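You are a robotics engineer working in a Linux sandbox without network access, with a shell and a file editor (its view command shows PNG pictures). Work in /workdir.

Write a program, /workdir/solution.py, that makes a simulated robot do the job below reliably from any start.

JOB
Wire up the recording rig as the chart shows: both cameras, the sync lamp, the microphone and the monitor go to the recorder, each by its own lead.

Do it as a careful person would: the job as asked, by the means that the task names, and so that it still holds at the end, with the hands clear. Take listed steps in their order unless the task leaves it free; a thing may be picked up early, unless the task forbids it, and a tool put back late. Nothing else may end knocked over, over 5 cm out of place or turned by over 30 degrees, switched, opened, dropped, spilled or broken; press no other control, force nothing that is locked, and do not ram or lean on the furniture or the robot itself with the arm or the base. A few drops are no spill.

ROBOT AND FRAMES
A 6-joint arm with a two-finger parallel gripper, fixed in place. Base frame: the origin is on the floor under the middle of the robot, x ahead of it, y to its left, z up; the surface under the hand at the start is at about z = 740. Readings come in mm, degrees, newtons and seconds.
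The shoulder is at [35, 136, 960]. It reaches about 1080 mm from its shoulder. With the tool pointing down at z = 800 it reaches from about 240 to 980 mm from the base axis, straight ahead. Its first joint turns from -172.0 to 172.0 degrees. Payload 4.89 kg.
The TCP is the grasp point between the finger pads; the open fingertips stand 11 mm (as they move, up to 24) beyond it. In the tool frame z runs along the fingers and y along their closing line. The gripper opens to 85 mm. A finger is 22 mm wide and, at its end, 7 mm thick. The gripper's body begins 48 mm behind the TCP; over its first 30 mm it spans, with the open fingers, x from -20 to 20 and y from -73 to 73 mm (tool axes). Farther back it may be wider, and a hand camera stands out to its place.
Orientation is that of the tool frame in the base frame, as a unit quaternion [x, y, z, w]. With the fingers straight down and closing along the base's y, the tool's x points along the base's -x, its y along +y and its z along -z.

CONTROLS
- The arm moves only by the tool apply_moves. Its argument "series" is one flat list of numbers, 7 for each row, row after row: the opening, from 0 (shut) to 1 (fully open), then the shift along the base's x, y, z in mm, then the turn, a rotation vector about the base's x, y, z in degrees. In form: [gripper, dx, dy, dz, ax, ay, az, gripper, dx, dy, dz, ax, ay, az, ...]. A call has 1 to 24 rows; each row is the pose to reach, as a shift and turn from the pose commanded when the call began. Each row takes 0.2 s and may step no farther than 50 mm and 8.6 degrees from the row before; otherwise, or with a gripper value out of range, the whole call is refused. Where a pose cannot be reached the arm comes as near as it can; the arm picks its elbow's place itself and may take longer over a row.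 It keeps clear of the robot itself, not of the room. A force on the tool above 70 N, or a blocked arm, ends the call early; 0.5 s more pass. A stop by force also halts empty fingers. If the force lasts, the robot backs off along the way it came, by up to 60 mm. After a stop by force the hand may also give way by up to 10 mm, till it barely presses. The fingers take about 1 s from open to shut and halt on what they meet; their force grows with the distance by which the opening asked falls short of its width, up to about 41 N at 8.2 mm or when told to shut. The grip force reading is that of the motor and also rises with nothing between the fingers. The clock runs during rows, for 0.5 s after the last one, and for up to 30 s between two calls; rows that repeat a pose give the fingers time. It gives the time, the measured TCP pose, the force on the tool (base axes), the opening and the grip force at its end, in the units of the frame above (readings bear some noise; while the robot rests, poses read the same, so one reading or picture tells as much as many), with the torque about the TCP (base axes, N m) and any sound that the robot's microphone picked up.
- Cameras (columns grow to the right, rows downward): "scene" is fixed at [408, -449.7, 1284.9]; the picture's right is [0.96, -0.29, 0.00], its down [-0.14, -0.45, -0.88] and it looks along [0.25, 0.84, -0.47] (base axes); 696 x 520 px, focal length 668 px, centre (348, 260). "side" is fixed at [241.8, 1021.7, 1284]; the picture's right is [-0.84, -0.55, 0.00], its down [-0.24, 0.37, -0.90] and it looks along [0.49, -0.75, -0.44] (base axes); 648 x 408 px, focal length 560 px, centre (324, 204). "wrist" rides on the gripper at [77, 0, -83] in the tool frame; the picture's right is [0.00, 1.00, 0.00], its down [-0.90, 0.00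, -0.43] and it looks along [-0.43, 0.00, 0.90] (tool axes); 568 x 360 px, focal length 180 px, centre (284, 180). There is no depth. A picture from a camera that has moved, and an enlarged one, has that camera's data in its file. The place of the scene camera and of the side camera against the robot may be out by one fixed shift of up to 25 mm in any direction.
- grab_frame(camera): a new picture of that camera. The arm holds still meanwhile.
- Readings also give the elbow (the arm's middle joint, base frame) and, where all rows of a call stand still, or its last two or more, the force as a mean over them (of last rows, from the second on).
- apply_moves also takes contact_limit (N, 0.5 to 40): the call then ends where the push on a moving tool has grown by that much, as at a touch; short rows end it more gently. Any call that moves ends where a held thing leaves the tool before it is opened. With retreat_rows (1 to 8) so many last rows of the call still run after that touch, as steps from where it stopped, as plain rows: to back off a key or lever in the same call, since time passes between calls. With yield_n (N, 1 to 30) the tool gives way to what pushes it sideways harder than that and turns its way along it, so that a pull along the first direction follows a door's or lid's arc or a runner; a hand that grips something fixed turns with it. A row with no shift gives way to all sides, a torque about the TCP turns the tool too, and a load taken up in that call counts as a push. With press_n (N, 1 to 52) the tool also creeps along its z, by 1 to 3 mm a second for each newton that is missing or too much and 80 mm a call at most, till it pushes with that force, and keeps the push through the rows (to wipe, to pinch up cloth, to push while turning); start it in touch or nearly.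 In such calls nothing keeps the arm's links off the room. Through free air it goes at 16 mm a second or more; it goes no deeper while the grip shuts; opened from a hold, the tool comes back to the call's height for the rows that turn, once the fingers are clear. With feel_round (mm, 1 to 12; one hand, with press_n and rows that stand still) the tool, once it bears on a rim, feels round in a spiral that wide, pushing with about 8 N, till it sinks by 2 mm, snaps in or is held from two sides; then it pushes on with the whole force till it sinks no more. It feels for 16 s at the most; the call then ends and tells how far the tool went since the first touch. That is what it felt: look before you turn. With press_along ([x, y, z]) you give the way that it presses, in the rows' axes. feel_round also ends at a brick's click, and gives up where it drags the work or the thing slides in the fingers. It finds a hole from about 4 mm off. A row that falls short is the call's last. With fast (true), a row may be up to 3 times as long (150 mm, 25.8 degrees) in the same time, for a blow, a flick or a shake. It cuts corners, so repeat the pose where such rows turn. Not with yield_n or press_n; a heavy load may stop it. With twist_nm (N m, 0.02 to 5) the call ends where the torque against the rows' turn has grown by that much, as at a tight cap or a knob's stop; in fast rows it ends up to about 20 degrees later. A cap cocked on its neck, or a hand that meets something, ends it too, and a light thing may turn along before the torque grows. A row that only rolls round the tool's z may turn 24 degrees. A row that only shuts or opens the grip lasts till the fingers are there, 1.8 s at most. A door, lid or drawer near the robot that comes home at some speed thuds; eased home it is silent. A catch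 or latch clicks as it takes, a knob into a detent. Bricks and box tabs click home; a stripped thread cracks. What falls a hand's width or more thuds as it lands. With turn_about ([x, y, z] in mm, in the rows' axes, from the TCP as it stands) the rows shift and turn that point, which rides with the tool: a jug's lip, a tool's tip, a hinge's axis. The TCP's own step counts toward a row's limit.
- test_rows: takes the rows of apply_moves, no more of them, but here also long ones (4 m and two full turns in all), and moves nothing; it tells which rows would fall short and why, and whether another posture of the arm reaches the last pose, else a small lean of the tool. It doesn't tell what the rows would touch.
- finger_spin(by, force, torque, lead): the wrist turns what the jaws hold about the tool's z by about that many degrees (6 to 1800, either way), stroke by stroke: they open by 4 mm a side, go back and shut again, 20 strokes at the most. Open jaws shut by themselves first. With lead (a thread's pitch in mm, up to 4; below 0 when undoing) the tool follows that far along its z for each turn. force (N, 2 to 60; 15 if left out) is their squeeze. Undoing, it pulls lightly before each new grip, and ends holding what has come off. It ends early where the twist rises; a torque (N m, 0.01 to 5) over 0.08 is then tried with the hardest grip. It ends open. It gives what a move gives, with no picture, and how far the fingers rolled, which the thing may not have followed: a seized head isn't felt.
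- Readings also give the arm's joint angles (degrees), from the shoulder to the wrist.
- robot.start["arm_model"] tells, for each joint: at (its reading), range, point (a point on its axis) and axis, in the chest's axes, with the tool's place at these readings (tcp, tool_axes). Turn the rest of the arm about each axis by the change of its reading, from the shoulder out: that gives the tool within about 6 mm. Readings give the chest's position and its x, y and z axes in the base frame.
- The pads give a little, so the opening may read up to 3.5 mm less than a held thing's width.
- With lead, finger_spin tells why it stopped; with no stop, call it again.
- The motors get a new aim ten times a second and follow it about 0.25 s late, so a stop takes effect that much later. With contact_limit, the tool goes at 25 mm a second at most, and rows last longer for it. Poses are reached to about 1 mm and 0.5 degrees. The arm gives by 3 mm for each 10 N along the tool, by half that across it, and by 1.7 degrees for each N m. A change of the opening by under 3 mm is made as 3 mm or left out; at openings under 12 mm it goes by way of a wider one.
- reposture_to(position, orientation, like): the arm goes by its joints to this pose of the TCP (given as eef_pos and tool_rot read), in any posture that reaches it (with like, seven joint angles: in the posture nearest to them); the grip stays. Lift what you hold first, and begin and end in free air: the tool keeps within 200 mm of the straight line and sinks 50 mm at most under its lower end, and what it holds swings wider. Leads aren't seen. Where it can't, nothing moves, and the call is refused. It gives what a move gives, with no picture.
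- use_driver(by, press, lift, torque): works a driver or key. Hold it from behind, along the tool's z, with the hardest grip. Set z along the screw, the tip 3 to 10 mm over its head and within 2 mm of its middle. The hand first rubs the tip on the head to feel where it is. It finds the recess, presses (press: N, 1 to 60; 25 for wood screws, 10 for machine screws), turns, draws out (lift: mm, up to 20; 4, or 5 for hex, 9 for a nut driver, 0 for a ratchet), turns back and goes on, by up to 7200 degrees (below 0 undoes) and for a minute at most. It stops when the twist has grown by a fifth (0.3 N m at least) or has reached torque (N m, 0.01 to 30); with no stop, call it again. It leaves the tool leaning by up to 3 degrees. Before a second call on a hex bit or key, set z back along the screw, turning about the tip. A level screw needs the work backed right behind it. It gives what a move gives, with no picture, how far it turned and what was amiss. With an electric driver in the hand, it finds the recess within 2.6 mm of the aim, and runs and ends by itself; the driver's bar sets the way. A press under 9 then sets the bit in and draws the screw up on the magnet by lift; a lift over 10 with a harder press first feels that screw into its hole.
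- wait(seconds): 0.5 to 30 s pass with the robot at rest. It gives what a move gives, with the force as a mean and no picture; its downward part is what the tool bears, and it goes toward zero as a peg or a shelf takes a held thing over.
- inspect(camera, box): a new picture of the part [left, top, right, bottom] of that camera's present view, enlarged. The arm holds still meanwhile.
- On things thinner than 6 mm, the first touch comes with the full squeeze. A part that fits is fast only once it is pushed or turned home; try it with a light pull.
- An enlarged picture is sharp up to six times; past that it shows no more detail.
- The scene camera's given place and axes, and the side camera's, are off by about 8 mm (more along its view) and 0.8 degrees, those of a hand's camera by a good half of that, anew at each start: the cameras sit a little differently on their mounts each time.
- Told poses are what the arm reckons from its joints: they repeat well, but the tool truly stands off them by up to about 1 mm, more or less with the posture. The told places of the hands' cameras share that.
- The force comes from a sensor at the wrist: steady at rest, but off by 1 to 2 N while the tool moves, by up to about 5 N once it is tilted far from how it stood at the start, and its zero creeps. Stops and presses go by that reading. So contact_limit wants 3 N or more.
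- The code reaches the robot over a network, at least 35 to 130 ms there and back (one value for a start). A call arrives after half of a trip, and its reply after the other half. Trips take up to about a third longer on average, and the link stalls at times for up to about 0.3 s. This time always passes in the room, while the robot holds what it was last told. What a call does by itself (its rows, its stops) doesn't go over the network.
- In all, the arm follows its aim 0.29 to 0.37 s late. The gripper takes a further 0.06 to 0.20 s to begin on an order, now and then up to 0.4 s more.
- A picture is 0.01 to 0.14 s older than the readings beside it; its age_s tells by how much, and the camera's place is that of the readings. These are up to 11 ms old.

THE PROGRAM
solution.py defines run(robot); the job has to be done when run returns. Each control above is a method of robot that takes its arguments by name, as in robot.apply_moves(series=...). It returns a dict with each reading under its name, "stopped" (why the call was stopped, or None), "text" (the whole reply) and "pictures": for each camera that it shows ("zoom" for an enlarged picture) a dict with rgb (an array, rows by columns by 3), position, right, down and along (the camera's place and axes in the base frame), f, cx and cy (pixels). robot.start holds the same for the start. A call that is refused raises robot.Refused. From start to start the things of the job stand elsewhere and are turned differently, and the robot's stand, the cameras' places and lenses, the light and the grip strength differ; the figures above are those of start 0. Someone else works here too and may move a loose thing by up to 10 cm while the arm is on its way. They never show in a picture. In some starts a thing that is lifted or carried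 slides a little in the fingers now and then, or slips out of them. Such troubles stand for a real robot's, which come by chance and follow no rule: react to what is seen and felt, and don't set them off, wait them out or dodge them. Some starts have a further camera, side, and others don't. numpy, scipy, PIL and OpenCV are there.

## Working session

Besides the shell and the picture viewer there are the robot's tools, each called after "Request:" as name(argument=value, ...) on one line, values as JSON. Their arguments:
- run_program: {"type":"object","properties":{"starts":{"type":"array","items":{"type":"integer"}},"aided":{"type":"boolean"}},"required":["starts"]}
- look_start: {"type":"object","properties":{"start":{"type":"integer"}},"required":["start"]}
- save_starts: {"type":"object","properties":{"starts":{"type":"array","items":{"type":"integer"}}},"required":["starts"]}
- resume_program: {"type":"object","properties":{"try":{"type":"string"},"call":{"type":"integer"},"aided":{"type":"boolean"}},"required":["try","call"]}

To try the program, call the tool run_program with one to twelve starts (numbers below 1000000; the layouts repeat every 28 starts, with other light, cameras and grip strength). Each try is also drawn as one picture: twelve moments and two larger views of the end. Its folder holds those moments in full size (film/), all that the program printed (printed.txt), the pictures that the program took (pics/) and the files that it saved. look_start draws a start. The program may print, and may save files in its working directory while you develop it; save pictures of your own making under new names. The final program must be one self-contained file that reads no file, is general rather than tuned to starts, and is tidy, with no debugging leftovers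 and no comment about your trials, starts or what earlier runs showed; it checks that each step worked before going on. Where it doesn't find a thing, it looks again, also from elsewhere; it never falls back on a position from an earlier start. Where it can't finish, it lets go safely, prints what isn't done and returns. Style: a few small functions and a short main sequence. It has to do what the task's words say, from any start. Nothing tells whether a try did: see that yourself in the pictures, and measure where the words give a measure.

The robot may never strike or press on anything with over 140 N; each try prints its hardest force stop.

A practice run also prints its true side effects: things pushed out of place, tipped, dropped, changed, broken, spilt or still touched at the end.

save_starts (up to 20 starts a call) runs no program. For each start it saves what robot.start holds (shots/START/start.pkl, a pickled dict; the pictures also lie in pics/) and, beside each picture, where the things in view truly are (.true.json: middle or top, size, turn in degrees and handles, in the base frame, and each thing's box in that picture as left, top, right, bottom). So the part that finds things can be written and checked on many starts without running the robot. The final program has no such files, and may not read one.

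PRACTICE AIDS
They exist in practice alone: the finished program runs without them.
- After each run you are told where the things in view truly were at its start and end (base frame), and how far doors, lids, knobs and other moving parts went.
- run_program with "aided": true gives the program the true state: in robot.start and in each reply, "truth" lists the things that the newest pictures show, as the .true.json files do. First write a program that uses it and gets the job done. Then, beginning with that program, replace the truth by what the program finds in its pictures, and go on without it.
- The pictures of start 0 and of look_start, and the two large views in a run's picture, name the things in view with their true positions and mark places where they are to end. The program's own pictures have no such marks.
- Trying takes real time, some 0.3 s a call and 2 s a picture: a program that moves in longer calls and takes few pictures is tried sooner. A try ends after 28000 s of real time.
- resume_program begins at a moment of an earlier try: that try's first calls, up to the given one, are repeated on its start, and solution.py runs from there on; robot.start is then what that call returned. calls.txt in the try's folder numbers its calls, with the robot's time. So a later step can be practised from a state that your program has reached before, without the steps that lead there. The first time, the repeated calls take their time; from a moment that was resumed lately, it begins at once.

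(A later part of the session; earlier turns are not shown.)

```bash
cd /workdir && cat mk.sh && wc -l src/*.py && cat src/1_head.py src/2_hand.py
```

```text
cd /workdir; cat src/[1-9]_*.py > lib.py; cat lib.py src/dev_tools.py src/$1.py > solution.py; python3 -c "import solution"
   88 src/1_head.py
  138 src/2_hand.py
  142 src/3_rig.py
  190 src/4_see.py
  366 src/5_do.py
   39 src/dev_tools.py
   40 src/exp1.py
   27 src/exp2.py
   11 src/exp3.py
    1 src/exp4.py
   35 src/exp5.py
   30 src/exp6.py
    4 src/none.py
 1111 total
"""Wires up the recording rig: finds the sockets, then plugs in the five leads one after another."""
from collections import Counter, namedtuple
from contextlib import suppress

import cv2
import numpy as np
from scipy.optimize import least_squares
from scipy.spatial.transform import Rotation as Rot

# The chart: each lead's colour, its kind of plug, its device and its socket on the recorder.
Lead = namedtuple('Lead', 'colour kind device socket')
CHART = [Lead('blue', 'usb', 'white camera', 'CAM 1'), Lead('orange', 'barrel', 'sync lamp', 'SYNC'),
         Lead('red', 'jack', 'microphone', 'MIC'), Lead('white', 'hdmi', 'monitor', 'SCREEN'),
         Lead('yellow', 'usb', 'black camera', 'CAM 2')]

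# The hardware, in mm. A plug's frame lies at its shoulder, with x along its nose and z up.
Kind = namedtuple('Kind', 'width nose hole')
KINDS = {'usb': Kind(16, 13, (13.6, 9.6)), 'hdmi': Kind(20, 9, (15.6, 6.1)),
         'barrel': Kind(13, 10, (7.1,)), 'jack': Kind(13, 14, (5.1,))}
BODY, THICK, RELIEF, PLATE, SOCKET_HEIGHT = 28.0, 13.0, 10.0, (27.2, 21.2), 42.0
HANG = 552.0  # how far a lead reaches down from the hand that holds one of its plugs
RECORDER = {'CAM 1': (115, 'usb'), 'SYNC': (69, 'barrel'), 'MIC': (23, 'jack'), 'PHONES': (-23, 'jack'),
            'SCREEN': (-69, 'hdmi'), 'CAM 2': (-115, 'usb')}
DEVICES = {'white camera': (385, 'usb'), 'sync lamp': (290, 'barrel'), 'microphone': (200, 'jack'),
           'monitor': (-245, 'hdmi'), 'black camera': (-385, 'usb')}
SOCKETS = {**RECORDER, **DEVICES}
# What stands on the table, as blocks: middle and half width along the row, front, back, height.
BLOCKS = [(0, 420, 0, -120, 72), (385, 35, 0, -80, 150), (290, 35, 0, -80, 125), (200, 25, 0, -80, 200),
          (-245, 90, -35, -120, 230), (-385, 35, 0, -80, 150), (0, 270, -140, -370, 340)]
# The hand and wrist, as boxes in the tool frame: middle and half size.
HAND_BOXES = [((0, 0, 5), (10, 21, 18)), ((0, 0, -32), (18, 48, 14)), ((0, 0, -65), (16, 66, 13)),
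              ((-8, 0, -95), (47, 38, 20)), ((82, 0, -93), (13, 13, 13)), ((0, 0, -160), (42, 42, 45)),
              ((0, 0, -250), (65, 65, 50))]
CAMERA, CAMERA_LOOK = np.array([77.0, 0.0, -83.0]), np.array([-0.43, 0.0, 0.903])
TABLE, FINGERTIP = 740.0, 24.3
UP = np.array([0.0, 0.0, 1.0])
SHOULDER = np.array([60.0, 0.0, 960.0])
# Beyond the right end of the row, leads wait in lanes while they are in the way.
ROW_END, LANES = -425, (-510, -542, -481)
# Shares of a move, row by row, that leave a hanging lead at rest: it swings once in seven rows.
SWINGLESS = np.cumsum(np.convolve(np.ones(7), np.ones(14))) / 98
# Grasps of a plug, the most usual first: the tool's lean, and how far behind the plug's shoulder the fingers begin.
GRASPS = [(30, 6), (35, 6), (26, 6), (40, 6), (44, 6), (48, 6), (48, 11), (20, 6), (12, 6), (4, 6)]
TURNS = 12

# Colours as (log r/g, log b/g), once the table's green is balanced.
TABLE_GREEN = np.array([115.0, 155.0, 125.0])
HUES = {'table': (-0.30, -0.215), 'white': (0.0, -0.05), 'blue': (-0.45, 0.55), 'orange': (0.58, -0.8),
        'red': (1.0, -0.14), 'yellow': (0.05, -0.84)}

Pose = namedtuple('Pose', 'place turn')


class Failed(Exception):
    """A step did not work."""


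def level(heading):
    return np.array([np.cos(np.radians(heading)), np.sin(np.radians(heading)), 0.0])


def facing(heading, roll=0.0, pitch=0.0):
    return Rot.from_euler('ZYX', [heading, pitch, roll], degrees=True)


def heading_of(vector):
    return np.degrees(np.arctan2(vector[1], vector[0]))


def attitude(heading, lean, roll=0.0):
    """The tool pointing down, with its fingertips leaning forward along the heading."""
    return Rot.from_euler('ZXY', [heading, roll, 180 - lean], degrees=True)


def join(a, b):
    return Pose(a.place + a.turn.apply(b.place), a.turn * b.turn)


def inverse(a):
    return Pose(-a.turn.inv().apply(a.place), a.turn.inv())


def grid(middle, right, up, width, height, step):
    a = np.arange(-round(width / 2 / step), round(width / 2 / step) + 1) * step
    b = np.arange(-round(height / 2 / step), round(height / 2 / step) + 1) * step
    return middle + a[None, :, None] * right - b[:, None, None] * up


class View:
    """A picture of the wrist camera; mount corrects the camera's told place and axes."""

    def __init__(self, picture, mount):
        self.rgb = np.asarray(picture['rgb'])
        self.f, self.centre = picture['f'], np.array([picture['cx'], picture['cy']])
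        axes = np.column_stack([picture['right'], picture['down'], picture['along']])
        self.told = Pose(np.array(picture['position'], float), Rot.from_matrix(axes))
        self.correct(mount)

    def correct(self, mount):
        self.place, turn = join(self.told, Pose(mount[:3], Rot.from_rotvec(mount[3:6], degrees=True)))
        self.axes = turn.as_matrix()
        return self

    def pixel(self, points):
        d = (np.asarray(points) - self.place) @ self.axes
        return self.centre + self.f * d[..., :2] / np.maximum(d[..., 2:], 1e-3)

    def ray(self, pixel):
        return self.axes @ np.append((pixel - self.centre) / self.f, 1)

    def sample(self, image, points):
        return read_pixels(image, self.pixel(points))


def read_pixels(image, pixels):
    uv = np.clip(pixels - 0.5, -1e4, 1e4).astype(np.float32)
    return cv2.remap(image, uv[..., 0], uv[..., 1], cv2.INTER_LINEAR)


def wrist(pose):
    """The arm at this pose: the middle of its wrist, the direction of the link before that, and its first joint."""
    fingers = pose.turn.apply(UP)
    middle = pose.place - 242 * fingers
    swing = heading_of(middle - SHOULDER) - np.degrees(np.arcsin(134 / max(np.hypot(*(middle - SHOULDER)[:2]), 134)))
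    link = np.cross(fingers, level(swing + 90))
    return middle, link / np.linalg.norm(link), swing


def stretch(pose):
    """How many mm of reach the arm has left at this pose."""
    middle, link, swing = wrist(pose)
    return 817 - np.linalg.norm(middle - 100 * link - 134 * level(swing + 90) - SHOULDER)


def reachable(pose, spare=5.0):
    x, y, _ = wrist(pose)[1] @ pose.turn.as_matrix()
    return spare < stretch(pose) < 640 and abs(heading_of([-x, y])) < 170


def within_reach(place, turn):
    """This pose, drawn towards the robot by as much as need be."""
    poses = [Pose(place - pull * level(heading_of(place)), turn) for pull in range(0, 400, 10)]
    return next((pose for pose in poses if stretch(pose) > 20), poses[-1])


def angles(pose):
    """Heading, lean and roll of the tool, the heading within the wrist's range."""
    heading, roll, pitch = pose.turn.as_euler('ZXY', degrees=True)
    swing = wrist(pose)[2]
    return np.array([(heading - swing + 180) % 360 - 180 + swing, 180 - pitch % 360, roll])


def way(start, goal, shares):
    """Poses at these shares of the way."""
    shift, spin = goal.place - start.place, angles(goal) - angles(start)
    return [Pose(start.place + share * shift, attitude(*angles(start) + share * spin)) for share in shares]


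class Hand:
    def __init__(self, robot):
        self.robot, self.reply = robot, robot.start
        self.opening, self.mount = 85.0, np.zeros(6)
        self.first_pose, self.first_view = self.pose, View(robot.start['pictures']['wrist'], self.mount)

    @property
    def pose(self):
        return Pose(np.array(self.reply['eef_pos'], float), Rot.from_quat(self.reply['tool_rot']))

    @property
    def force(self):
        return np.array(self.reply.get('mean force') or self.reply['force'], float)

    def send(self, rows, **options):
        series = [float(v) for row in rows for v in (self.opening / 85, *row)]
        self.reply = self.robot.apply_moves(series=series, **options)
        return not self.reply['stopped'] and 'out of reach' not in self.reply['text']

    def move(self, place, turn=None, step=45.0, gently=False, **options):
        """Goes to a pose, gently so as not to swing a hanging lead; False where something stopped the hand."""
        shares = [0]
        while shares[-1] < 0.999:
            start = self.pose
            goal = Pose(np.array(place, float), start.turn if turn is None else turn)
            n = int(max(np.linalg.norm(goal.place - start.place) / step, np.linalg.norm(angles(goal) - angles(start)) / 7)) + 1
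            shares = SWINGLESS * min(14 / n, 1) if gently else np.arange(1, min(n, 22) + 1) / n
            rows = [(*pose.place - start.place, *(pose.turn * start.turn.inv()).as_rotvec(degrees=True))
                    for pose in way(start, goal, shares)]
            if not self.send(rows + 2 * rows[-1:], **options):
                return False
        return True

    def go(self, *goal, **options):
        if not self.move(*goal, **options):
            log('  STOP', ps(Pose(goal[0], goal[-1] if len(goal) > 1 else self.pose.turn)), self.reply['text'].replace('\n', ' | ')[:700])
            raise Failed('the hand was stopped on its way')

    def settle(self, pose):
        for _ in range(4):
            self.go(*pose, step=15)
            if np.linalg.norm(self.pose.place - pose.place) < 0.3:
                break

    def nudge(self, shift, step=1.0):
        n = min(int(np.linalg.norm(shift) / step) + 1, 22)
        return self.send([(*shift * min(k, n) / n, 0, 0, 0) for k in range(1, n + 3)])

    def grip(self, opening):
        self.opening = opening
        self.send([(0,) * 6] * 3)
        return self.reply['grip_width']

    def look(self, target, zoom):
        """An enlarged picture of the target."""
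        back = join(self.first_pose, inverse(self.pose))
        size = np.array(self.first_view.rgb.shape[1::-1])
        half = size / zoom / 2
        middle = np.clip(self.first_view.pixel(back.place + back.turn.apply(target)), half + 0.01, size - half - 0.01)
        box = [float(v) for v in (*(middle - half), *(middle + half))]
        return View(self.robot.inspect(camera='wrist', box=box)['pictures']['zoom'], self.mount)


def aimed_at(target, turn, distance):
    """The pose from which the camera has the target in the middle of its picture."""
    return Pose(target - turn.apply(CAMERA + distance * CAMERA_LOOK), turn)
```

```bash
cd /workdir && cat src/3_rig.py src/4_see.py
```

```text
def hand_points(pose):
    """Points that fill the hand and the wrist."""
    cube = np.stack(np.meshgrid(*[np.linspace(-1, 1, 7)] * 3), -1).reshape(-1, 3)
    boxes = np.vstack([centre + cube * half for centre, half in HAND_BOXES])
    middle, link, _ = wrist(pose)
    housing = middle - 100 * link + 55 * cube / np.maximum(np.linalg.norm(cube, axis=1, keepdims=True), 1)
    return np.vstack([pose.place + pose.turn.apply(boxes), housing])


class Rig:
    """The row of devices. Its frame runs out from their faces, to the left along them, and up from the table."""

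    def __init__(self, middle, heading):
        self.heading, self.origin = heading, np.append(middle[:2], TABLE)
        self.axes = np.array([level(heading + 180), level(heading + 90), UP])
        self.sockets = {name: self.point(0, left, SOCKET_HEIGHT) for name, (left, _) in SOCKETS.items()}
        self.filled = set()

    def point(self, out, left, height):
        return self.origin + np.array([out, left, height]) @ self.axes

    def local(self, points):
        return (points - self.origin) @ self.axes.T

    def open_ends(self, lead):
        return [name for name in (lead.device, lead.socket) if name not in self.filled]

    def room_for(self, pose, margin=2.5):
        """Whether the hand, at this pose, is clear of the devices, the chart and the plugs that are in."""
        out, left, height = self.local(hand_points(pose)).T
        plugs = [(SOCKETS[name][0], 10, 55, 0, 50) for name in self.filled]
        return not any(np.any((abs(left - middle) < half + margin) & (back < out) & (out < front + margin)
                              & (height < top + margin)) for middle, half, front, back, top in BLOCKS + plugs)


def travel(hand, rig, place, turn):
    """Takes the empty hand to a pose, over everything on the table."""
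    for height in TABLE + np.arange(220, 480, 50):
        start, goal = (within_reach(np.append(pose.place[:2], max(pose.place[2], height)), pose.turn)
                       for pose in (hand.pose, Pose(place, turn)))
        if all(rig.room_for(pose, 20) for pose in way(start, goal, np.linspace(0.1, 0.9, 12))):
            break
    if hand.pose.place[2] < height - 5:
        hand.move(*start)
    if not hand.move(*goal):
        log('  REPOSTURE', ps(goal), hand.reply['text'].replace('\n', ' | ')[:700])
        hand.reply = hand.robot.reposture_to(position=goal.place.tolist(), orientation=turn.as_quat().tolist(),
                                             like=hand.robot.start['joint angles'])
    if np.linalg.norm(goal.place - place) > 1:
        hand.go(place, turn)


def plate_picture(kind, width, height, step):
    a, _, b = np.abs(grid(np.zeros(3), level(0), UP, width, height, step)).transpose(2, 0, 1)
    hole = KINDS[kind].hole
    outside = np.hypot(a, b) - hole[0] / 2 if len(hole) == 1 else np.maximum(a - hole[0] / 2, b - hole[1] / 2)
    inside = np.minimum(PLATE[0] / 2 - a, PLATE[1] / 2 - b)
    return np.clip(np.minimum(outside, inside) / step + 0.5, 0, 1).astype(np.float32)


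def match_recorder(view):
    """The best match of the recorder's six socket plates: its score, their middle and the rig's heading."""
    grey = cv2.GaussianBlur(np.log(view.rgb.mean(2).astype(np.float32) + 20), (0, 0), 0.8)
    model = np.hstack([plate_picture(kind, 44, 32, 2) for _, kind in RECORDER.values()])
    best = (-1, None, None)
    for heading in np.arange(-12, 12.1, 1.5):
        right = level(heading - 90)
        for distance in np.arange(120, 640, 4):
            middle = np.append(view.place[:2], TABLE + SOCKET_HEIGHT) + distance * level(heading)
            strip = view.sample(grey, grid(middle, right, UP, 900, 32, 2))
            fit = cv2.matchTemplate(strip, model, cv2.TM_CCOEFF_NORMED)[0]
            if fit.max() > best[0]:
                best = (fit.max(), middle + right * (2 * fit.argmax() + model.shape[1] - 451), heading)
    return best


def match_hole(view, guess, heading, kind, reach, step=0.2):
    """The pixel of a socket's hole, within reach of the guess, or None."""
    right = level(heading - 90)
    patch = view.sample(view.rgb.mean(2).astype(np.float32), grid(guess, right, UP, 25 + 2 * reach, 19 + 2 * reach, step))
    fit = cv2.matchTemplate(patch, plate_picture(kind, 25, 19, step), cv2.TM_CCOEFF_NORMED)
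    i, j = np.unravel_index(fit.argmax(), fit.shape)
    if fit[i, j] < 0.7 or not (0 < i < fit.shape[0] - 1 and 0 < j < fit.shape[1] - 1):
        return None
    return view.pixel(guess + step * ((j - (fit.shape[1] - 1) / 2) * right - (i - (fit.shape[0] - 1) / 2) * UP))


def calibrate(hand, middle, heading):
    """Fits the camera's mount and the recorder's pose to views of its sockets from all sides."""
    views = []
    for swing, lean, roll, distance in [(0, 20, 0, 330), (-30, 20, 0, 220), (0, 20, 20, 220), (0, 5, 0, 220),
                                        (0, 20, -20, 220), (30, 20, 0, 220), (0, 40, 0, 220)]:
        hand.go(*aimed_at(middle, attitude(heading + swing, lean, roll), distance))
        views.append(hand.look(middle, 2))

    def socket(x, name):
        return x[6:9] + level(x[9] + 90) * RECORDER[name][0]

    def misfit(x):
        return np.append([view.correct(x).pixel(socket(x, name)) - pixel for view, name, pixel in seen], x[:3] / 30)

    x = np.r_[np.zeros(6), middle, heading]
    for reach in (9, 2, 2):
        seen = [(view, name, match_hole(view.correct(x), socket(x, name), x[9], kind, reach))
                for view in views for name, (_, kind) in RECORDER.items()]
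        seen = [hole for hole in seen if hole[2] is not None]
        if len(seen) < 12:
            raise Failed("the recorder's sockets are not seen clearly")
        x = least_squares(misfit, x, loss='soft_l1').x
    hand.mount = x[:6]
    return Rig(x[6:9], x[9])


def find_rig(hand):
    for station in [(450, 330, 1020), (400, 480, 1020), (400, 180, 1020), (500, 330, 1060)]:
        try:
            hand.go(station, attitude(0, 25))
            score, middle, heading = match_recorder(hand.look(np.add(station, (270, 0, -240)), 2))
            if score > 0.5:
                return calibrate(hand, middle, heading)
        except Failed:
            continue
    raise Failed('the recorder was not found')


def measure_socket(hand, rig, name):
    """Looks at a socket from two sides and puts it where the lines of sight cross."""
    guess, sights = rig.sockets[name], []
    inward = -np.sign(SOCKETS[name][0])
    for lean, aside, distance in [(30, 0, 190), (30, 70, 190), (40, 35, 230), (20, 110, 230), (30, 160, 260)]:
        place, turn = aimed_at(guess + aside * inward * rig.axes[1], attitude(rig.heading, lean), distance)
        if reachable(Pose(place, turn)) and hand.move(place, turn):
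            view = hand.look(guess, 6)
            pixel = match_hole(view, guess, rig.heading, SOCKETS[name][1], 7)
            if pixel is not None:
                sights.append((view.place, view.ray(pixel)))
        if len(sights) == 2:
            across = [np.eye(3) - np.outer(ray, ray) / (ray @ ray) for _, ray in sights]
            return np.linalg.solve(sum(across), sum(a @ place for a, (place, _) in zip(across, sights)))
    raise Failed(f'the socket {name} was not found')


def colours(view):
    """Each pixel's hue, and its red, green and blue against the table's green."""
    rgb = cv2.GaussianBlur(view.rgb.astype(np.float32), (0, 0), 0.7) + 2
    r, g, b = rgb.transpose(2, 0, 1)
    green = (g > 1.12 * r) & (g > 1.03 * b) & (g > 70)
    rgb *= TABLE_GREEN / (np.median(rgb[green], axis=0) if green.sum() > 2000 else TABLE_GREEN)
    hue = np.log(rgb[..., ::2] / rgb[..., 1:2])
    return hue / np.maximum(np.linalg.norm(hue, axis=2, keepdims=True), 1), rgb / TABLE_GREEN[1]


def masks(view):
    """For the table and for each lead's colour, the pixels that show it."""
    hue, rgb = colours(view)
    nearest = np.argmin([np.linalg.norm(hue - h, axis=2) for h in HUES.values()], axis=0)
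    found = {name: ((nearest == k) & (rgb.min(2) > 0.8 if name == 'white' else rgb.max(2) > 0.25)).astype(np.float32)
             for k, name in enumerate(HUES)}
    found['yellow'] *= 1 - cv2.dilate(found['orange'], np.ones((3, 3)))  # orange fades into green by way of yellow
    return found


def overhead(rig, camera, lean):
    """A pose within reach that has the camera at this place, or as near it as may be."""
    turn = attitude(rig.heading, lean)
    return within_reach(camera - turn.apply(CAMERA), turn)


class Survey:
    """A map of the table in front of the rig, a cell to the mm."""

    def __init__(self, hand, rig):
        self.rig, self.cells = rig, grid(rig.point(30, 0, 5), rig.axes[1], -rig.axes[0], 1240, 740, 1)
        self.outs, self.lefts, _ = rig.local(self.cells).transpose(2, 0, 1)
        maps, front = {name: np.zeros(self.outs.shape, bool) for name in HUES}, self.outs > 5
        stations = [(-160, -500, ~front & (self.lefts < ROW_END)), (160, -370, front & (self.lefts < -190)),
                    (160, -20, front & (abs(self.lefts + 20) <= 170)), (160, 310, front & (self.lefts > 150))]
        hand.opening = 85
        for out, left, part in stations[::-1 if rig.local(hand.pose.place)[1] > -100 else 1]:
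            travel(hand, rig, *overhead(rig, rig.point(max(out + 30, 0), left, 400), -5))
            view = hand.look(rig.point(out, left, 0), 1.8)
            for name, mask in masks(view).items():
                maps[name] |= part & (view.sample(mask, self.cells) > 0.5)
        green = cv2.morphologyEx(maps['table'].astype(np.uint8), cv2.MORPH_OPEN, np.ones((15, 15)))
        self.top = cv2.fillConvexPoly(np.zeros_like(green), cv2.convexHull(cv2.findNonZero(green)), 1) > 0
        self.maps = {name: mask & self.top for name, mask in maps.items()}

    def shape(self, lead):
        return cv2.morphologyEx(self.maps[lead.colour].astype(np.uint8), cv2.MORPH_OPEN, np.ones((2, 2)))

    def hidden(self, lower, upper):
        """How many square mm of one lead fill gaps in another."""
        lines = (cv2.line(np.zeros((21, 21), np.uint8), (10 - x, 10 - y), (10 + x, 10 + y), 1)
                 for x, y, _ in (np.round(10 * level(heading)).astype(int).tolist() for heading in range(0, 180, 15)))
        own = self.shape(lower)
        return int(np.sum(np.max([cv2.morphologyEx(own, cv2.MORPH_CLOSE, line) for line in lines], 0) & self.shape(upper)))

    def covers(self, upper, lower):
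        return self.hidden(lower, upper) > 1.3 * self.hidden(upper, lower) + 5

    def in_way(self, other, lead):
        """Whether the other lead lies where this one's loop will come to lie."""
        right, left = sorted(SOCKETS[name][0] for name in (lead.device, lead.socket))
        return self.shape(other)[(right - 25 < self.lefts) & (self.lefts < left + 25)].sum() > 200

    def distances(self, place):
        return np.linalg.norm(self.cells[..., :2] - place[:2], axis=2)

    def from_anchor(self, lead):
        """Each cell's distance from the end of the lead that is plugged in, if one is."""
        ends = [self.distances(self.rig.sockets[name]) for name in (lead.device, lead.socket) if name in self.rig.filled]
        return ends[0] if ends else np.full(self.top.shape, 300.0)

    def plugs(self, lead):
        """Where plugs of this lead seem to lie, the clearest first."""
        mask = (self.maps[lead.colour] & (self.from_anchor(lead) > 50)).astype(np.float32)
        offsets = self.cells[:71, :71] - self.cells[35, 35]
        half, nose = KINDS[lead.kind].width / 2, KINDS[lead.kind].nose
        scores = []
        for heading in range(0, 360, 8):
            x, y = offsets @ level(heading), abs(offsets @ level(heading + 90))
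            body, tail = (abs(x) < 13) & (y < half - 1), (abs(x + 22) < 7) & (y < 2)
            around = ((abs(x) < 14) & (abs(y - half - 5) < 2) | (abs(x + 22) < 4) & (abs(y - 8) < 2.5)
                      | (abs(x - 19 - nose) < 3) & (y < 6))
            kernel = body / body.sum() + 0.3 * tail / tail.sum() - around / around.sum()
            scores.append(cv2.filter2D(mask, -1, kernel.astype(np.float32), borderType=cv2.BORDER_CONSTANT))
        best, headings, found = np.max(scores, 0), 8 * np.argmax(scores, 0), []
        while best.max() > 0.7 and len(found) < 3:
            i, j = np.unravel_index(best.argmax(), best.shape)
            place = self.cells[i, j] + BODY / 2 * level(headings[i, j])
            found.append(Pose(np.append(place[:2], TABLE + THICK / 2), facing(headings[i, j])))
            for back in (0, 15, 30):
                best[self.distances(self.cells[i, j] - back * level(headings[i, j])) < 16] = 0
        return found

    def free_spot(self, lead, near):
        """A place on the table, within the lead's reach, with room for the fingers round a plug."""
        others = np.max([self.shape(other) for other in CHART if other != lead], 0)
        clear, edge = (cv2.distanceTransform(np.pad(mask[1:-1, 1:-1], 1).astype(np.uint8), cv2.DIST_L2, 3)
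                       for mask in (others == 0, self.top))
        score = (np.minimum(clear, 50) - 0.15 * self.distances(near) - np.maximum(150 - self.outs, 0)
                 - np.maximum(110 - edge, 0) - np.maximum(self.from_anchor(lead) - 350, 0))
        return self.cells.reshape(-1, 3)[score.argmax()] * [1, 1, 0] + TABLE * UP

    def handles(self, lead, cost):
        """Places where the lead's cord lies free for the fingers, with its heading there, by rising cost."""
        own = self.maps[lead.colour]
        offsets = self.cells[:45, :45] - self.cells[22, 22]
        own_near, table_near = np.pad(own, 22), np.pad(self.maps['table'], 22)
        spots = np.argwhere(own)[::5]
        for i, j in sorted(spots, key=lambda spot: cost[tuple(spot)]):
            cord = offsets[own_near[i:i + 45, j:j + 45] & (np.linalg.norm(offsets, axis=2) < 12)]
            if len(cord) > 50:
                middle, heading = cord.mean(0), heading_of(np.linalg.eigh(np.cov(cord.T))[1][:, -1])
                x, y = abs((offsets - middle) @ level(heading)), abs((offsets - middle) @ level(heading + 90))
                if table_near[i:i + 45, j:j + 45][(x < 12) & (y > 4.5) & (y < 16)].mean() > 0.97:
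                    yield self.cells[i, j] + middle, heading


def plug_parts(kind):
    """Points whose hulls are the plug's body and its strain relief."""
    ring = np.array([level(a)[[2, 0, 1]] for a in range(0, 360, 10)])
    back = -level(0)
    relief = np.vstack([BODY * back + 4 * ring, (BODY + RELIEF) * back + 2.6 * ring])
    if len(KINDS[kind].hole) == 1:
        return np.vstack([THICK / 2 * ring, (BODY - 1.2) * back + THICK / 2 * ring, BODY * back + 5.3 * ring]), relief
    signs = np.stack(np.meshgrid(*[(-1, 1)] * 3), -1).reshape(-1, 1, 3)
    rounding = np.array([(1, 0, 0), (0, 1, 0), (0, 0, 1), (.7, .7, 0), (.7, 0, .7), (0, .7, .7), (.58, .58, .58)])
    corners = signs * (np.array([BODY, KINDS[kind].width, THICK]) / 2 - 1.5 + 1.5 * rounding)
    return corners.reshape(-1, 3) + BODY / 2 * back, relief


def outline(view, part, pose):
    """Points on the silhouette of a part, in the plug's frame, and their outward normals in the picture."""
    pixels = view.pixel(pose.place + pose.turn.apply(part))
    hull = cv2.convexHull(pixels.astype(np.float32), returnPoints=False).ravel()
    hull = np.append(hull, hull[0])
    sides = np.diff(pixels[hull], axis=0)
    lengths = np.linalg.norm(sides, axis=1)
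    at = np.interp(np.arange(0, lengths.sum(), 4), np.append(0, lengths.cumsum()), np.arange(len(hull)))
    k, share = at.astype(int), at[:, None] % 1
    return part[hull[k]] * (1 - share) + part[hull[k + 1]] * share, sides[k] @ [[0, -1], [1, 0]] / lengths[k, None]


def likeness(view, colour):
    """How much each pixel looks like a lead of this colour; for white, its brightness counts too."""
    hue, rgb = colours(view)
    own, bright = np.linalg.norm(hue - HUES[colour], axis=2), rgb.max(2)
    other = np.min([np.linalg.norm(hue - h, axis=2) for name, h in HUES.items() if name != colour], axis=0)
    like = np.clip((other / (other + own) - 0.25) / 0.45, 0, 1)
    if colour == 'white':
        return (0.7 * like * np.clip((bright - 0.3) / 0.35, 0, 1) + np.log(1 + 2 * bright)).astype(np.float32)
    return (like * np.clip((bright - 0.08) / 0.15, 0, 1)).astype(np.float32)


def edges(view, image, lead, pose, reach):
    """Seeks the plug's edge across its expected outline: model points, normals, pixels found, and their strength."""
    points, normals = map(np.vstack, zip(*[outline(view, part, pose) for part in plug_parts(lead.kind)]))
    if lead.colour == 'white':
        beside_nose = (points[:, 0] < -2) | (abs(points[:, 1]) > 7.5)
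        points, normals = points[beside_nose], normals[beside_nose]
    scale = view.f / np.linalg.norm(pose.place - view.place)
    steps = np.arange(-round(reach * scale) - 5, round(reach * scale) + 6)
    pixels = view.pixel(pose.place + pose.turn.apply(points))
    profile = read_pixels(image, pixels[:, None] + steps[:, None] * normals[:, None])
    fall = cv2.filter2D(profile, -1, np.array([[.1, .2, .3, .4, 0, -.4, -.3, -.2, -.1]]))[:, 4:-4]
    nearest = (fall * np.exp(-0.5 * (steps[4:-4] / steps[-5]) ** 2)).argmax(1)
    return points, normals, pixels + steps[4:-4][nearest, None] * normals, np.clip(fall.max(1) / 0.4, 0, 1) ** 2


def fit_plug(views, lead, guess, doubt):
    """Fits the plug's outline to the views. doubt: by how many mm and degrees the guess may be off, in its own axes.

    Gives the pose, and the share of the outline that was found in the worst view."""
    images = [likeness(view, lead.colour) for view in views]

    def moved(x):
        x = x * doubt
        return join(guess, Pose(x[:3], Rot.from_rotvec(x[3:], degrees=True)))

    def gaps(x):
        place, turn = moved(x)
        return [np.sum((view.pixel(place + turn.apply(points)) - pixels) * normals, 1) * strength
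                for view, (points, normals, pixels, strength) in zip(views, found)]

    x = np.zeros(6)
    for reach in (6, 5, 3, 2, 1, 1):
        found = [edges(view, image, lead, moved(x), reach) for view, image in zip(views, images)]
        x = least_squares(lambda x: np.concatenate([*gaps(x), 8 * x]), x, loss='soft_l1', f_scale=reach).x
    return moved(x), min(np.mean((f[3] > 0.4) & (abs(gap) < 2.5)) for f, gap in zip(found, gaps(x)))
```

```bash
cd /workdir && cat src/5_do.py; cat dev_tools.py; cat final.py; cat ed.py
```

```text
def along(pose, distance):
    return pose.place + pose.turn.apply([distance, 0, 0])


def flat(pose):
    return Pose(pose.place, facing(heading_of(pose.turn.apply(level(0)))))


def grasp_of(lean, back):
    """The tool in the frame of a plug: the fingers this far behind its shoulder, their tips just above its underside."""
    s, c = np.sin(np.radians(lean)), np.cos(np.radians(lean))
    return Pose(np.array([-8 * c - 21.3 * s - back, 0, 21.3 * c + 8 * s + 4 - THICK / 2]), attitude(0, lean))


def seated(rig, name, skew=0.0):
    """The pose of a plug that is home in this socket, turned by skew about the tip of its nose."""
    turn = facing(rig.heading + skew)
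    return Pose(rig.sockets[name] + 11 * level(rig.heading) - turn.apply([11, 0, 0]), turn)


def least_skew(rig, name, grasp):
    """By how many degrees a plug has to be held askew for the arm to reach this socket."""
    return next((skew for skew in range(11) if reachable(join(seated(rig, name, skew), grasp), 5 - skew / 2)), 11)


def best_grasps(rig, name):
    """The grasps that have room at this socket and as straight a way in as any."""
    grasps = [g for g in (grasp_of(*grasp) for grasp in GRASPS) if rig.room_for(join(seated(rig, name), g))]
    grasps.sort(key=lambda g: -min(stretch(join(seated(rig, name), g)), 20))
    return [g for g in grasps if least_skew(rig, name, g) <= least_skew(rig, name, grasps[0])]


def choose_grasp(rig, plug, name=None):
    """A grasp with reach and room at the plug that, if a socket is named, suits that too."""
    grasps = best_grasps(rig, name) if name else [grasp_of(*grasp) for grasp in GRASPS]
    return next((g for g in grasps if reachable(join(plug, g)) and rig.room_for(join(plug, g))), None)


def look_at_plug(hand, rig, lead, guess):
    """Measures a plug from above. Gives the view and the plug's pose, which is None where no plug lies flat."""
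    middle = along(guess, -BODY / 2)
    travel(hand, rig, *overhead(rig, middle + 310 * UP + 85 * rig.axes[0], 0))
    view = hand.look(middle, 6)
    ways = [guess, Pose(along(guess, -BODY), guess.turn * facing(180))]
    plug, share = max((fit_plug([view], lead, pose, [20, 20, 0, 0, 0, 40]) for pose in ways), key=lambda fit: fit[1])
    log('  look', round(share, 2), rs(rig, plug))
    return view, plug if share > 0.6 else None


def pick_up(hand, rig, lead, above, plug, grasp):
    """Closes the fingers on a plug that lies on the table. Gives its pose in the tool's frame."""
    width = KINDS[lead.kind].width
    hand.opening = width + 9
    tool = join(plug, grasp)
    travel(hand, rig, tool.place + 35 * UP, tool.turn)
    near = hand.look(along(plug, -BODY / 2), 5)
    plug, _ = fit_plug([above, near], lead, plug, [10, 10, 2, 6, 3, 20])
    plug, share = fit_plug([near], lead, plug, [1, 3, 0, 0, 0, 1])
    log('  refit', round(share, 2), rs(rig, plug))
    if share < 0.4 or plug.turn.apply(UP)[2] < 0.8:
        raise Failed('the plug does not lie where and as it seemed to')
    tool = join(flat(plug), grasp)
    hand.settle(Pose(tool.place + 18 * UP, tool.turn))
    hand.move(*tool, contact_limit=5)
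    short = hand.pose.place[2] - tool.place[2]
    if short > 3.5:
        log('  STOP', ps(tool), hand.reply['text'].replace('\n', ' | ')[:700])
        raise Failed('something lies under the fingers')
    gripped = hand.grip(0)
    log('  grip', round(short, 1), gripped, hand.reply['grasp_force'])
    if abs(gripped - width) > 1.2:
        raise Failed('the fingers did not close on the plug alone')
    return Pose(join(inverse(hand.pose), plug).place * [1, 0, 1], grasp.turn.inv())


def drape(hand, rig, spot, heading, drop):
    """Lifts the held lead until its end, so far down, hangs free, and trails it from the spot along the heading.

    The end leaves the table and meets it again slowly, so that it does not swing."""
    here, ahead = hand.pose.place, level(rig.heading + heading)
    raised = attitude(rig.heading + heading, max(angles(hand.pose)[1], 20) + 20)
    top = within_reach(rig.point(170, rig.local(here)[1], drop + 60), raised).place
    hand.go(here + 15 * UP, contact_limit=6)
    hand.go(*within_reach(here + 100 * UP + 20 * rig.axes[0], hand.pose.turn), contact_limit=8)
    hand.go(top - min(135, drop / 2) * UP, raised, contact_limit=12)
    hand.go(top - 50 * UP, step=2.5, contact_limit=8)
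    peek(hand, rig, 'hang')
    touch = spot + drop / 12 * ahead + drop * UP
    for place in (top, touch + 60 * UP, touch + 12 * UP):
        hand.go(*within_reach(place, raised), gently=True)
    peek(hand, rig, 'hang')
    for forward, up, step in [(0, -8, 1), (50, -20, 8), (150, -110, 20)]:
        hand.go(*within_reach(touch + forward * ahead + up * UP, raised), step=step)
    log('  draped at', rig.local(spot))


def lay_down(hand, spot):
    """Lets go of whatever the fingers hold, on the table at this spot if its cord reaches that far."""
    here, turn = hand.pose
    if hand.opening == 0 and hand.reply['grip_width'] > 1 and here[2] > TABLE + 40:
        hand.move(*within_reach(np.append(spot[:2], TABLE + 70), turn), **guarded(hand))
        hand.move(hand.pose.place - (hand_points(hand.pose)[:, 2].min() - TABLE - 3) * UP, contact_limit=4)
    hand.grip(min(hand.reply['grip_width'] + 10, 85))
    hand.move(*within_reach(hand.pose.place + 50 * UP, hand.pose.turn))


def guarded(hand):
    """Low down, the hand goes slowly and stops at a touch or a tug."""
    return {} if hand.pose.place[2] > TABLE + 250 else {'contact_limit': 6}


def see_held(hand, lead, held):
    """Measures how the plug sits in the fingers now."""
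    guess = join(hand.pose, held)
    plug, share = fit_plug([hand.look(along(guess, -BODY / 2), 4.5)], lead, guess, [1.5, 1, 1.5, 1, 6, 1])
    log('  held', round(share, 2), ps(join(inverse(guess), plug)), hand.reply['grip_width'])
    if share < 0.3 or abs(hand.reply['grip_width'] - KINDS[lead.kind].width) > 1.5:
        raise Failed('the plug is not in the fingers')
    return join(inverse(hand.pose), plug)


def push(hand, ahead, home, entered, limit):
    """Pushes on in short steps, giving way to the sides: lightly, and up to the limit once within entered of home.

    Then eases off, and tells whether the plug snapped in, and how far from home it stands."""
    hand.nudge(0 * ahead)
    zero, aside = hand.force, np.zeros(3)
    trace = []  # dev
    for _ in range(30):
        moved = hand.nudge(1.5 * ahead + np.clip(aside / 8, -0.6, 0.6))
        gap, force = (home - hand.pose.place) @ ahead, (zero - hand.force) @ ahead
        snapped, aside = 'snap' in hand.reply['text'], hand.force - zero + force * ahead
        if force > 2: trace.append('%.1f:%.0f(%.0f)%s' % (gap, force, np.linalg.norm(aside), 'S' * snapped))  # dev
        if snapped or not moved or gap < -5 or force > (limit if gap < entered else 11):
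            break
    log('  push', ' '.join(trace), '' if moved else 'SHORT')
    hand.nudge(-force / 2.8 * ahead + np.clip(aside / 8, -1, 1))
    return snapped, gap


def feel(hand, ahead, home):
    """Feels round for the hole with the plug's nose. Tells the same as push."""
    zero = hand.force
    hand.send([(0,) * 6] * 3, press_n=17, press_along=ahead.tolist(), feel_round=4)
    snapped, gap = 'snap' in hand.reply['text'], (home - hand.pose.place) @ ahead
    log('  feel', snapped, round(gap, 1), hand.force - zero, hand.reply['text'][:400].replace('\n', ' | '))
    hand.nudge((hand.force - zero) @ ahead / 2.8 * ahead)
    return snapped, gap


def let_go(hand, rig, lead):
    hand.grip(KINDS[lead.kind].width + 10)
    hand.go(hand.pose.place + 25 * UP + 15 * rig.axes[0])


def push_home(hand, rig, lead, name, gap):
    """Presses in a plug that stands off by gap, from behind its body; rolled round it, where the arm is short."""
    (place, turn), out = grasp_of(40, BODY + 2), rig.axes[0]
    for roll in range(0, 32, 4):
        frame = Pose(rig.sockets[name], facing(rig.heading, roll))
        tool = join(frame, Pose(place - 8 * UP, turn))
        if reachable(tool, 12):
            break
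    hand.opening = 26
    travel(hand, rig, tool.place + (gap + 2) * out + 35 * frame.turn.apply(UP), tool.turn)
    hand.go(tool.place + (gap + 2) * out, contact_limit=5)
    hand.grip(0)
    log('  behind', roll, hand.reply['grip_width'])
    push(hand, -out, tool.place - 4 * out, np.inf, 24)
    let_go(hand, rig, lead)


def unplug(hand, rig, lead):
    """Draws out, by its body, the plug of a lead that is in at one end. Gives its pose in the tool's frame."""
    name, = {lead.device, lead.socket} & rig.filled
    rig.filled.remove(name)
    grasp = best_grasps(rig, name)[0]
    tool = join(seated(rig, name, least_skew(rig, name, grasp)), grasp)
    hand.opening = KINDS[lead.kind].width + 12
    travel(hand, rig, tool.place + 35 * UP, tool.turn)
    hand.go(*tool, contact_limit=5)
    hand.grip(0)
    hand.nudge(30 * rig.axes[0], 1.5)
    log('  unplugged', name, hand.reply['grip_width'], 'pop' in hand.reply['text'])
    return see_held(hand, lead, inverse(grasp))


def plug_in(hand, rig, lead, held, name):
    """Brings the held plug to its socket and pushes it home."""
    ahead, nose = -rig.axes[0], KINDS[lead.kind].nose
    skew, entered = least_skew(rig, name, inverse(held)), (nose + 3) / 2
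    tool = join(seated(rig, name, skew), inverse(held))
    hand.go(*within_reach(tool.place - 110 * ahead + 60 * UP, tool.turn), **guarded(hand))
    hand.go(*within_reach(tool.place - 45 * ahead + 30 * UP, tool.turn), contact_limit=6)
    for _ in range(3):
        hand.go(tool.place - (nose + 20) * ahead, tool.turn, contact_limit=8)
        held = see_held(hand, lead, held)
        tool = join(seated(rig, name, skew), inverse(held))
        hand.settle(Pose(tool.place - (nose + 3) * ahead, tool.turn))
        snapped, gap = push(hand, ahead, tool.place, entered, 23 if skew < 3 else 16)
        if not snapped and gap > entered:
            snapped, gap = feel(hand, ahead, tool.place)
        if snapped or gap < entered:
            let_go(hand, rig, lead)
            rig.filled.add(name)
            if not snapped:
                check(hand, rig, lead, name)
            return
        hand.nudge(-10 * ahead, 3)
    raise Failed(f'the plug does not enter {name}')


def see_gap(hand, rig, lead, name):
    """By how many mm the plug in this socket stands off from home; None where there is none."""
    home, hand.opening = seated(rig, name), 85
    for out, aside in [(90, 0), (170, -60), (60, 60)]:
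        travel(hand, rig, *overhead(rig, home.place + [out, aside, 290] @ rig.axes, 0))
        view = hand.look(along(home, -BODY / 2), 5.5)
        fits = [fit_plug([view], lead, Pose(along(home, -gap), home.turn), [20, 1.5, 0, 0, 0, 3]) for gap in (0, 7)]
        plug, share = max(fits, key=lambda fit: fit[1])
        off = join(inverse(home), plug).place
        log('  seen', name, round(share, 2), off)
        if share > 0.4 and abs(off[1]) < 4:
            return -off[0]
    return None


def check(hand, rig, lead, name):
    """Checks by sight that the plug is home, and presses it in if it stands off. Tells whether it is home."""
    gap = see_gap(hand, rig, lead, name)
    if gap is not None and gap > 2.5:
        with suppress(Failed):
            push_home(hand, rig, lead, name, gap)
        gap = see_gap(hand, rig, lead, name)
    (rig.filled.discard if gap is None else rig.filled.add)(name)
    return gap is not None and gap <= 2.5


def take_plug(hand, rig, survey, lead, name, tried):
    """Grips a loose plug of the lead, in a way that suits the socket if it can.

    Gives the plug's pose in the tool's frame and whether the grasp suits, or None and False."""
    guesses = [guess for guess in survey.plugs(lead) if all(np.linalg.norm(guess.place - place) > 10 for place in tried)]
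    for socket in [name, None][:len(rig.open_ends(lead))]:
        for guess in (guess for guess in guesses if choose_grasp(rig, guess, socket)):
            above, plug = look_at_plug(hand, rig, lead, guess)
            grasp = plug and choose_grasp(rig, plug, socket)
            if grasp:
                tried.append(guess.place)
                held = pick_up(hand, rig, lead, above, plug, grasp)
                tried.pop()
                return held, socket is not None
    return None, False


def shift_by_cord(hand, rig, survey, lead):
    """Takes a loose lead by its cord, as near behind a plug as may be, and lays that end out in the open."""
    behind = [survey.distances(along(plug, -90)) for plug in survey.plugs(lead)[:2]]
    for spot, heading in survey.handles(lead, np.min(behind, 0) if behind else survey.outs):
        tools = [Pose(np.append(spot[:2], TABLE + FINGERTIP), attitude(h, 0)) for h in (heading, heading + 180)]
        tools = [tool for tool in tools if reachable(tool) and rig.room_for(tool)]
        if tools:
            break
    else:
        raise Failed(f'the {lead.colour} lead is not to be got at')
    tool = min(tools, key=lambda tool: abs(angles(tool)[0]))
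    log('  cord at', rig.local(spot), round(heading))
    hand.opening = 16
    travel(hand, rig, tool.place + 20 * UP, tool.turn)
    hand.move(tool.place - 2 * UP, tool.turn, contact_limit=4)
    hand.nudge(0.5 * UP)
    if not 1 < hand.grip(0) < 9:
        raise Failed('the cord is not in the fingers')
    spot = survey.free_spot(lead, spot)
    heading = -90 * np.sign(rig.local(spot)[1])
    drape(hand, rig, spot, heading, 150)
    lay_down(hand, spot + 160 * level(rig.heading + heading))


def choose(rig, survey, leads, parked):
    """The lead to take next, and whether a loose lead lies in its way, so that it has to be parked rather than wired.

    A lead that is in at one end comes first. Of the others, only one with none on top of it is lifted."""
    lying = [lead for lead in leads if lead not in parked]
    begun = [lead for lead in leads if len(rig.open_ends(lead)) == 1][:1]
    free = begun or [lead for lead in lying if not any(survey.covers(other, lead) for other in lying if other != lead)] or lying
    log('  free', [lead.colour for lead in free], {a.colour[0] + '/' + b.colour[0]: survey.hidden(b, a) for a in lying for b in lying if a != b and survey.hidden(b, a)})
    for lead in begun or free[::-1] + [lead for lead in parked if lead in leads][-1:]:
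        if not any(survey.in_way(other, lead) for other in lying if other != lead):
            return lead, False
    return min(free, key=lambda lead: ('red', 'blue', 'orange', 'white', 'yellow').index(lead.colour)), True


def put_aside(hand, rig, lane):
    """Lays the held lead out along a lane, bowed away from the table's edge."""
    usual = attitude(rig.heading + 8, angles(hand.pose)[1])
    drape(hand, rig, rig.point(265, -500, 0), 15, HANG)
    hand.go(*within_reach(rig.point(-60, ROW_END - 20, 290), usual), step=30)
    lay_down(hand, rig.point(-260, lane, 0))


def advance(hand, rig, survey, lead, blocked, parked, tried):
    """Plugs in one end of the lead, or parks it, or lays it out so that a plug can be taken."""
    ends = rig.open_ends(lead)
    name = max(ends, key=SOCKETS.get)
    held, suits = take_plug(hand, rig, survey, lead, None if blocked and len(ends) == 2 else name, tried)
    if lead in parked:
        parked.remove(lead)
    if len(ends) == 1:
        if held:
            hand.go(hand.pose.place + 40 * UP + 10 * rig.axes[0], contact_limit=6)
            return plug_in(hand, rig, lead, held, name)
        held, suits, name = unplug(hand, rig, lead), not blocked, max(lead.device, lead.socket, key=SOCKETS.get)
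    if suits:
        drape(hand, rig, survey.free_spot(lead, rig.point(190, SOCKETS[name][0] - 290, 0)), 90, HANG)
        plug_in(hand, rig, lead, held, name)
    elif held:
        put_aside(hand, rig, LANES[len(parked) % len(LANES)])
        parked.append(lead)
    else:
        shift_by_cord(hand, rig, survey, lead)


def wire(hand, rig, turns):
    """Works on until every lead is in at both ends, or has been tried often enough."""
    parked, tried = [], []
    while leads := [lead for lead in CHART if rig.open_ends(lead) and turns[lead] < TURNS]:
        survey = Survey(hand, rig)
        lead, blocked = choose(rig, survey, leads, parked)
        turns[lead] += 1
        log(lead.colour, 'PARK' * blocked, rig.open_ends(lead), 't', hand.reply['t'], dump(survey))
        try:
            advance(hand, rig, survey, lead, blocked, parked, tried)
        except (Failed, hand.robot.Refused) as trouble:
            print(f'{lead.colour} lead: {trouble}')
            log('  FAILED', trouble, hand.reply['stopped'], rig.local(hand.pose.place))
            lay_down(hand, survey.free_spot(lead, hand.pose.place))
            for name in (lead.device, lead.socket):
                check(hand, rig, lead, name)


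def check_all(hand, rig):
    """Looks at every socket. Gives those that don't hold their plug."""
    ends = sorted(((lead, name) for lead in CHART for name in (lead.device, lead.socket)), key=lambda end: -SOCKETS[end[1]][0])
    return [name for lead, name in ends if not check(hand, rig, lead, name)]


def run(robot):
    robot = Timed(robot)  # dev
    hand, turns, loose = Hand(robot), Counter(), [name for lead in CHART for name in (lead.device, lead.socket)]
    try:
        rig = find_rig(hand)
        for name in sorted(DEVICES, key=DEVICES.get):
            rig.sockets[name] = measure_socket(hand, rig, name)
        log('rig', rig.origin, round(rig.heading, 1), 'slack', round(stretch(join(seated(rig, 'white camera'), grasp_of(48, 6)))))
        for _ in range(3):
            wire(hand, rig, turns)
            loose = check_all(hand, rig)
            if not loose:
                break
        travel(hand, rig, rig.point(300, -100, 330), attitude(0, 10))
    except (Failed, robot.Refused) as trouble:
        print(f'Stopped: {trouble}')
        lay_down(hand, hand.pose.place)
    print(f'Not plugged in: {", ".join(loose)}' if loose else 'All ten plugs are home.')
    robot.report()  # dev
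"""Builds the tidy program: the parts in src, without the lines that only serve development."""
import glob,re,ast,sys
parts=[]
for f in sorted(glob.glob('/workdir/src/[1-9]_*.py')):
    keep=[l for l in open(f) if not re.match(r'\s*(log|peek)\(',l) and not l.rstrip().endswith('# dev')]
    parts.append(''.join(keep).strip('\n')+'\n')
text='\n\n'.join(parts)
ast.parse(text)
assert not re.search(r'(?<![.\w])(log|peek|dump|rs|ps|Timed)\(',text)
open(sys.argv[1],'w').write(text)
print(len(text.splitlines()),'lines; longest',max(map(len,text.splitlines())))
def sub(f,a,b):
    f='/workdir/src/'+f; s=open(f).read(); assert s.count(a)==1,(f,s.count(a),a); open(f,'w').write(s.replace(a,b))
def between(f,a,b,new):
    f='/workdir/src/'+f; s=open(f).read(); i=s.index(a); j=s.index(b,i+1) if b else len(s); open(f,'w').write(s[:i]+new+s[j:])cat: dev_tools.py: No such file or directory
```

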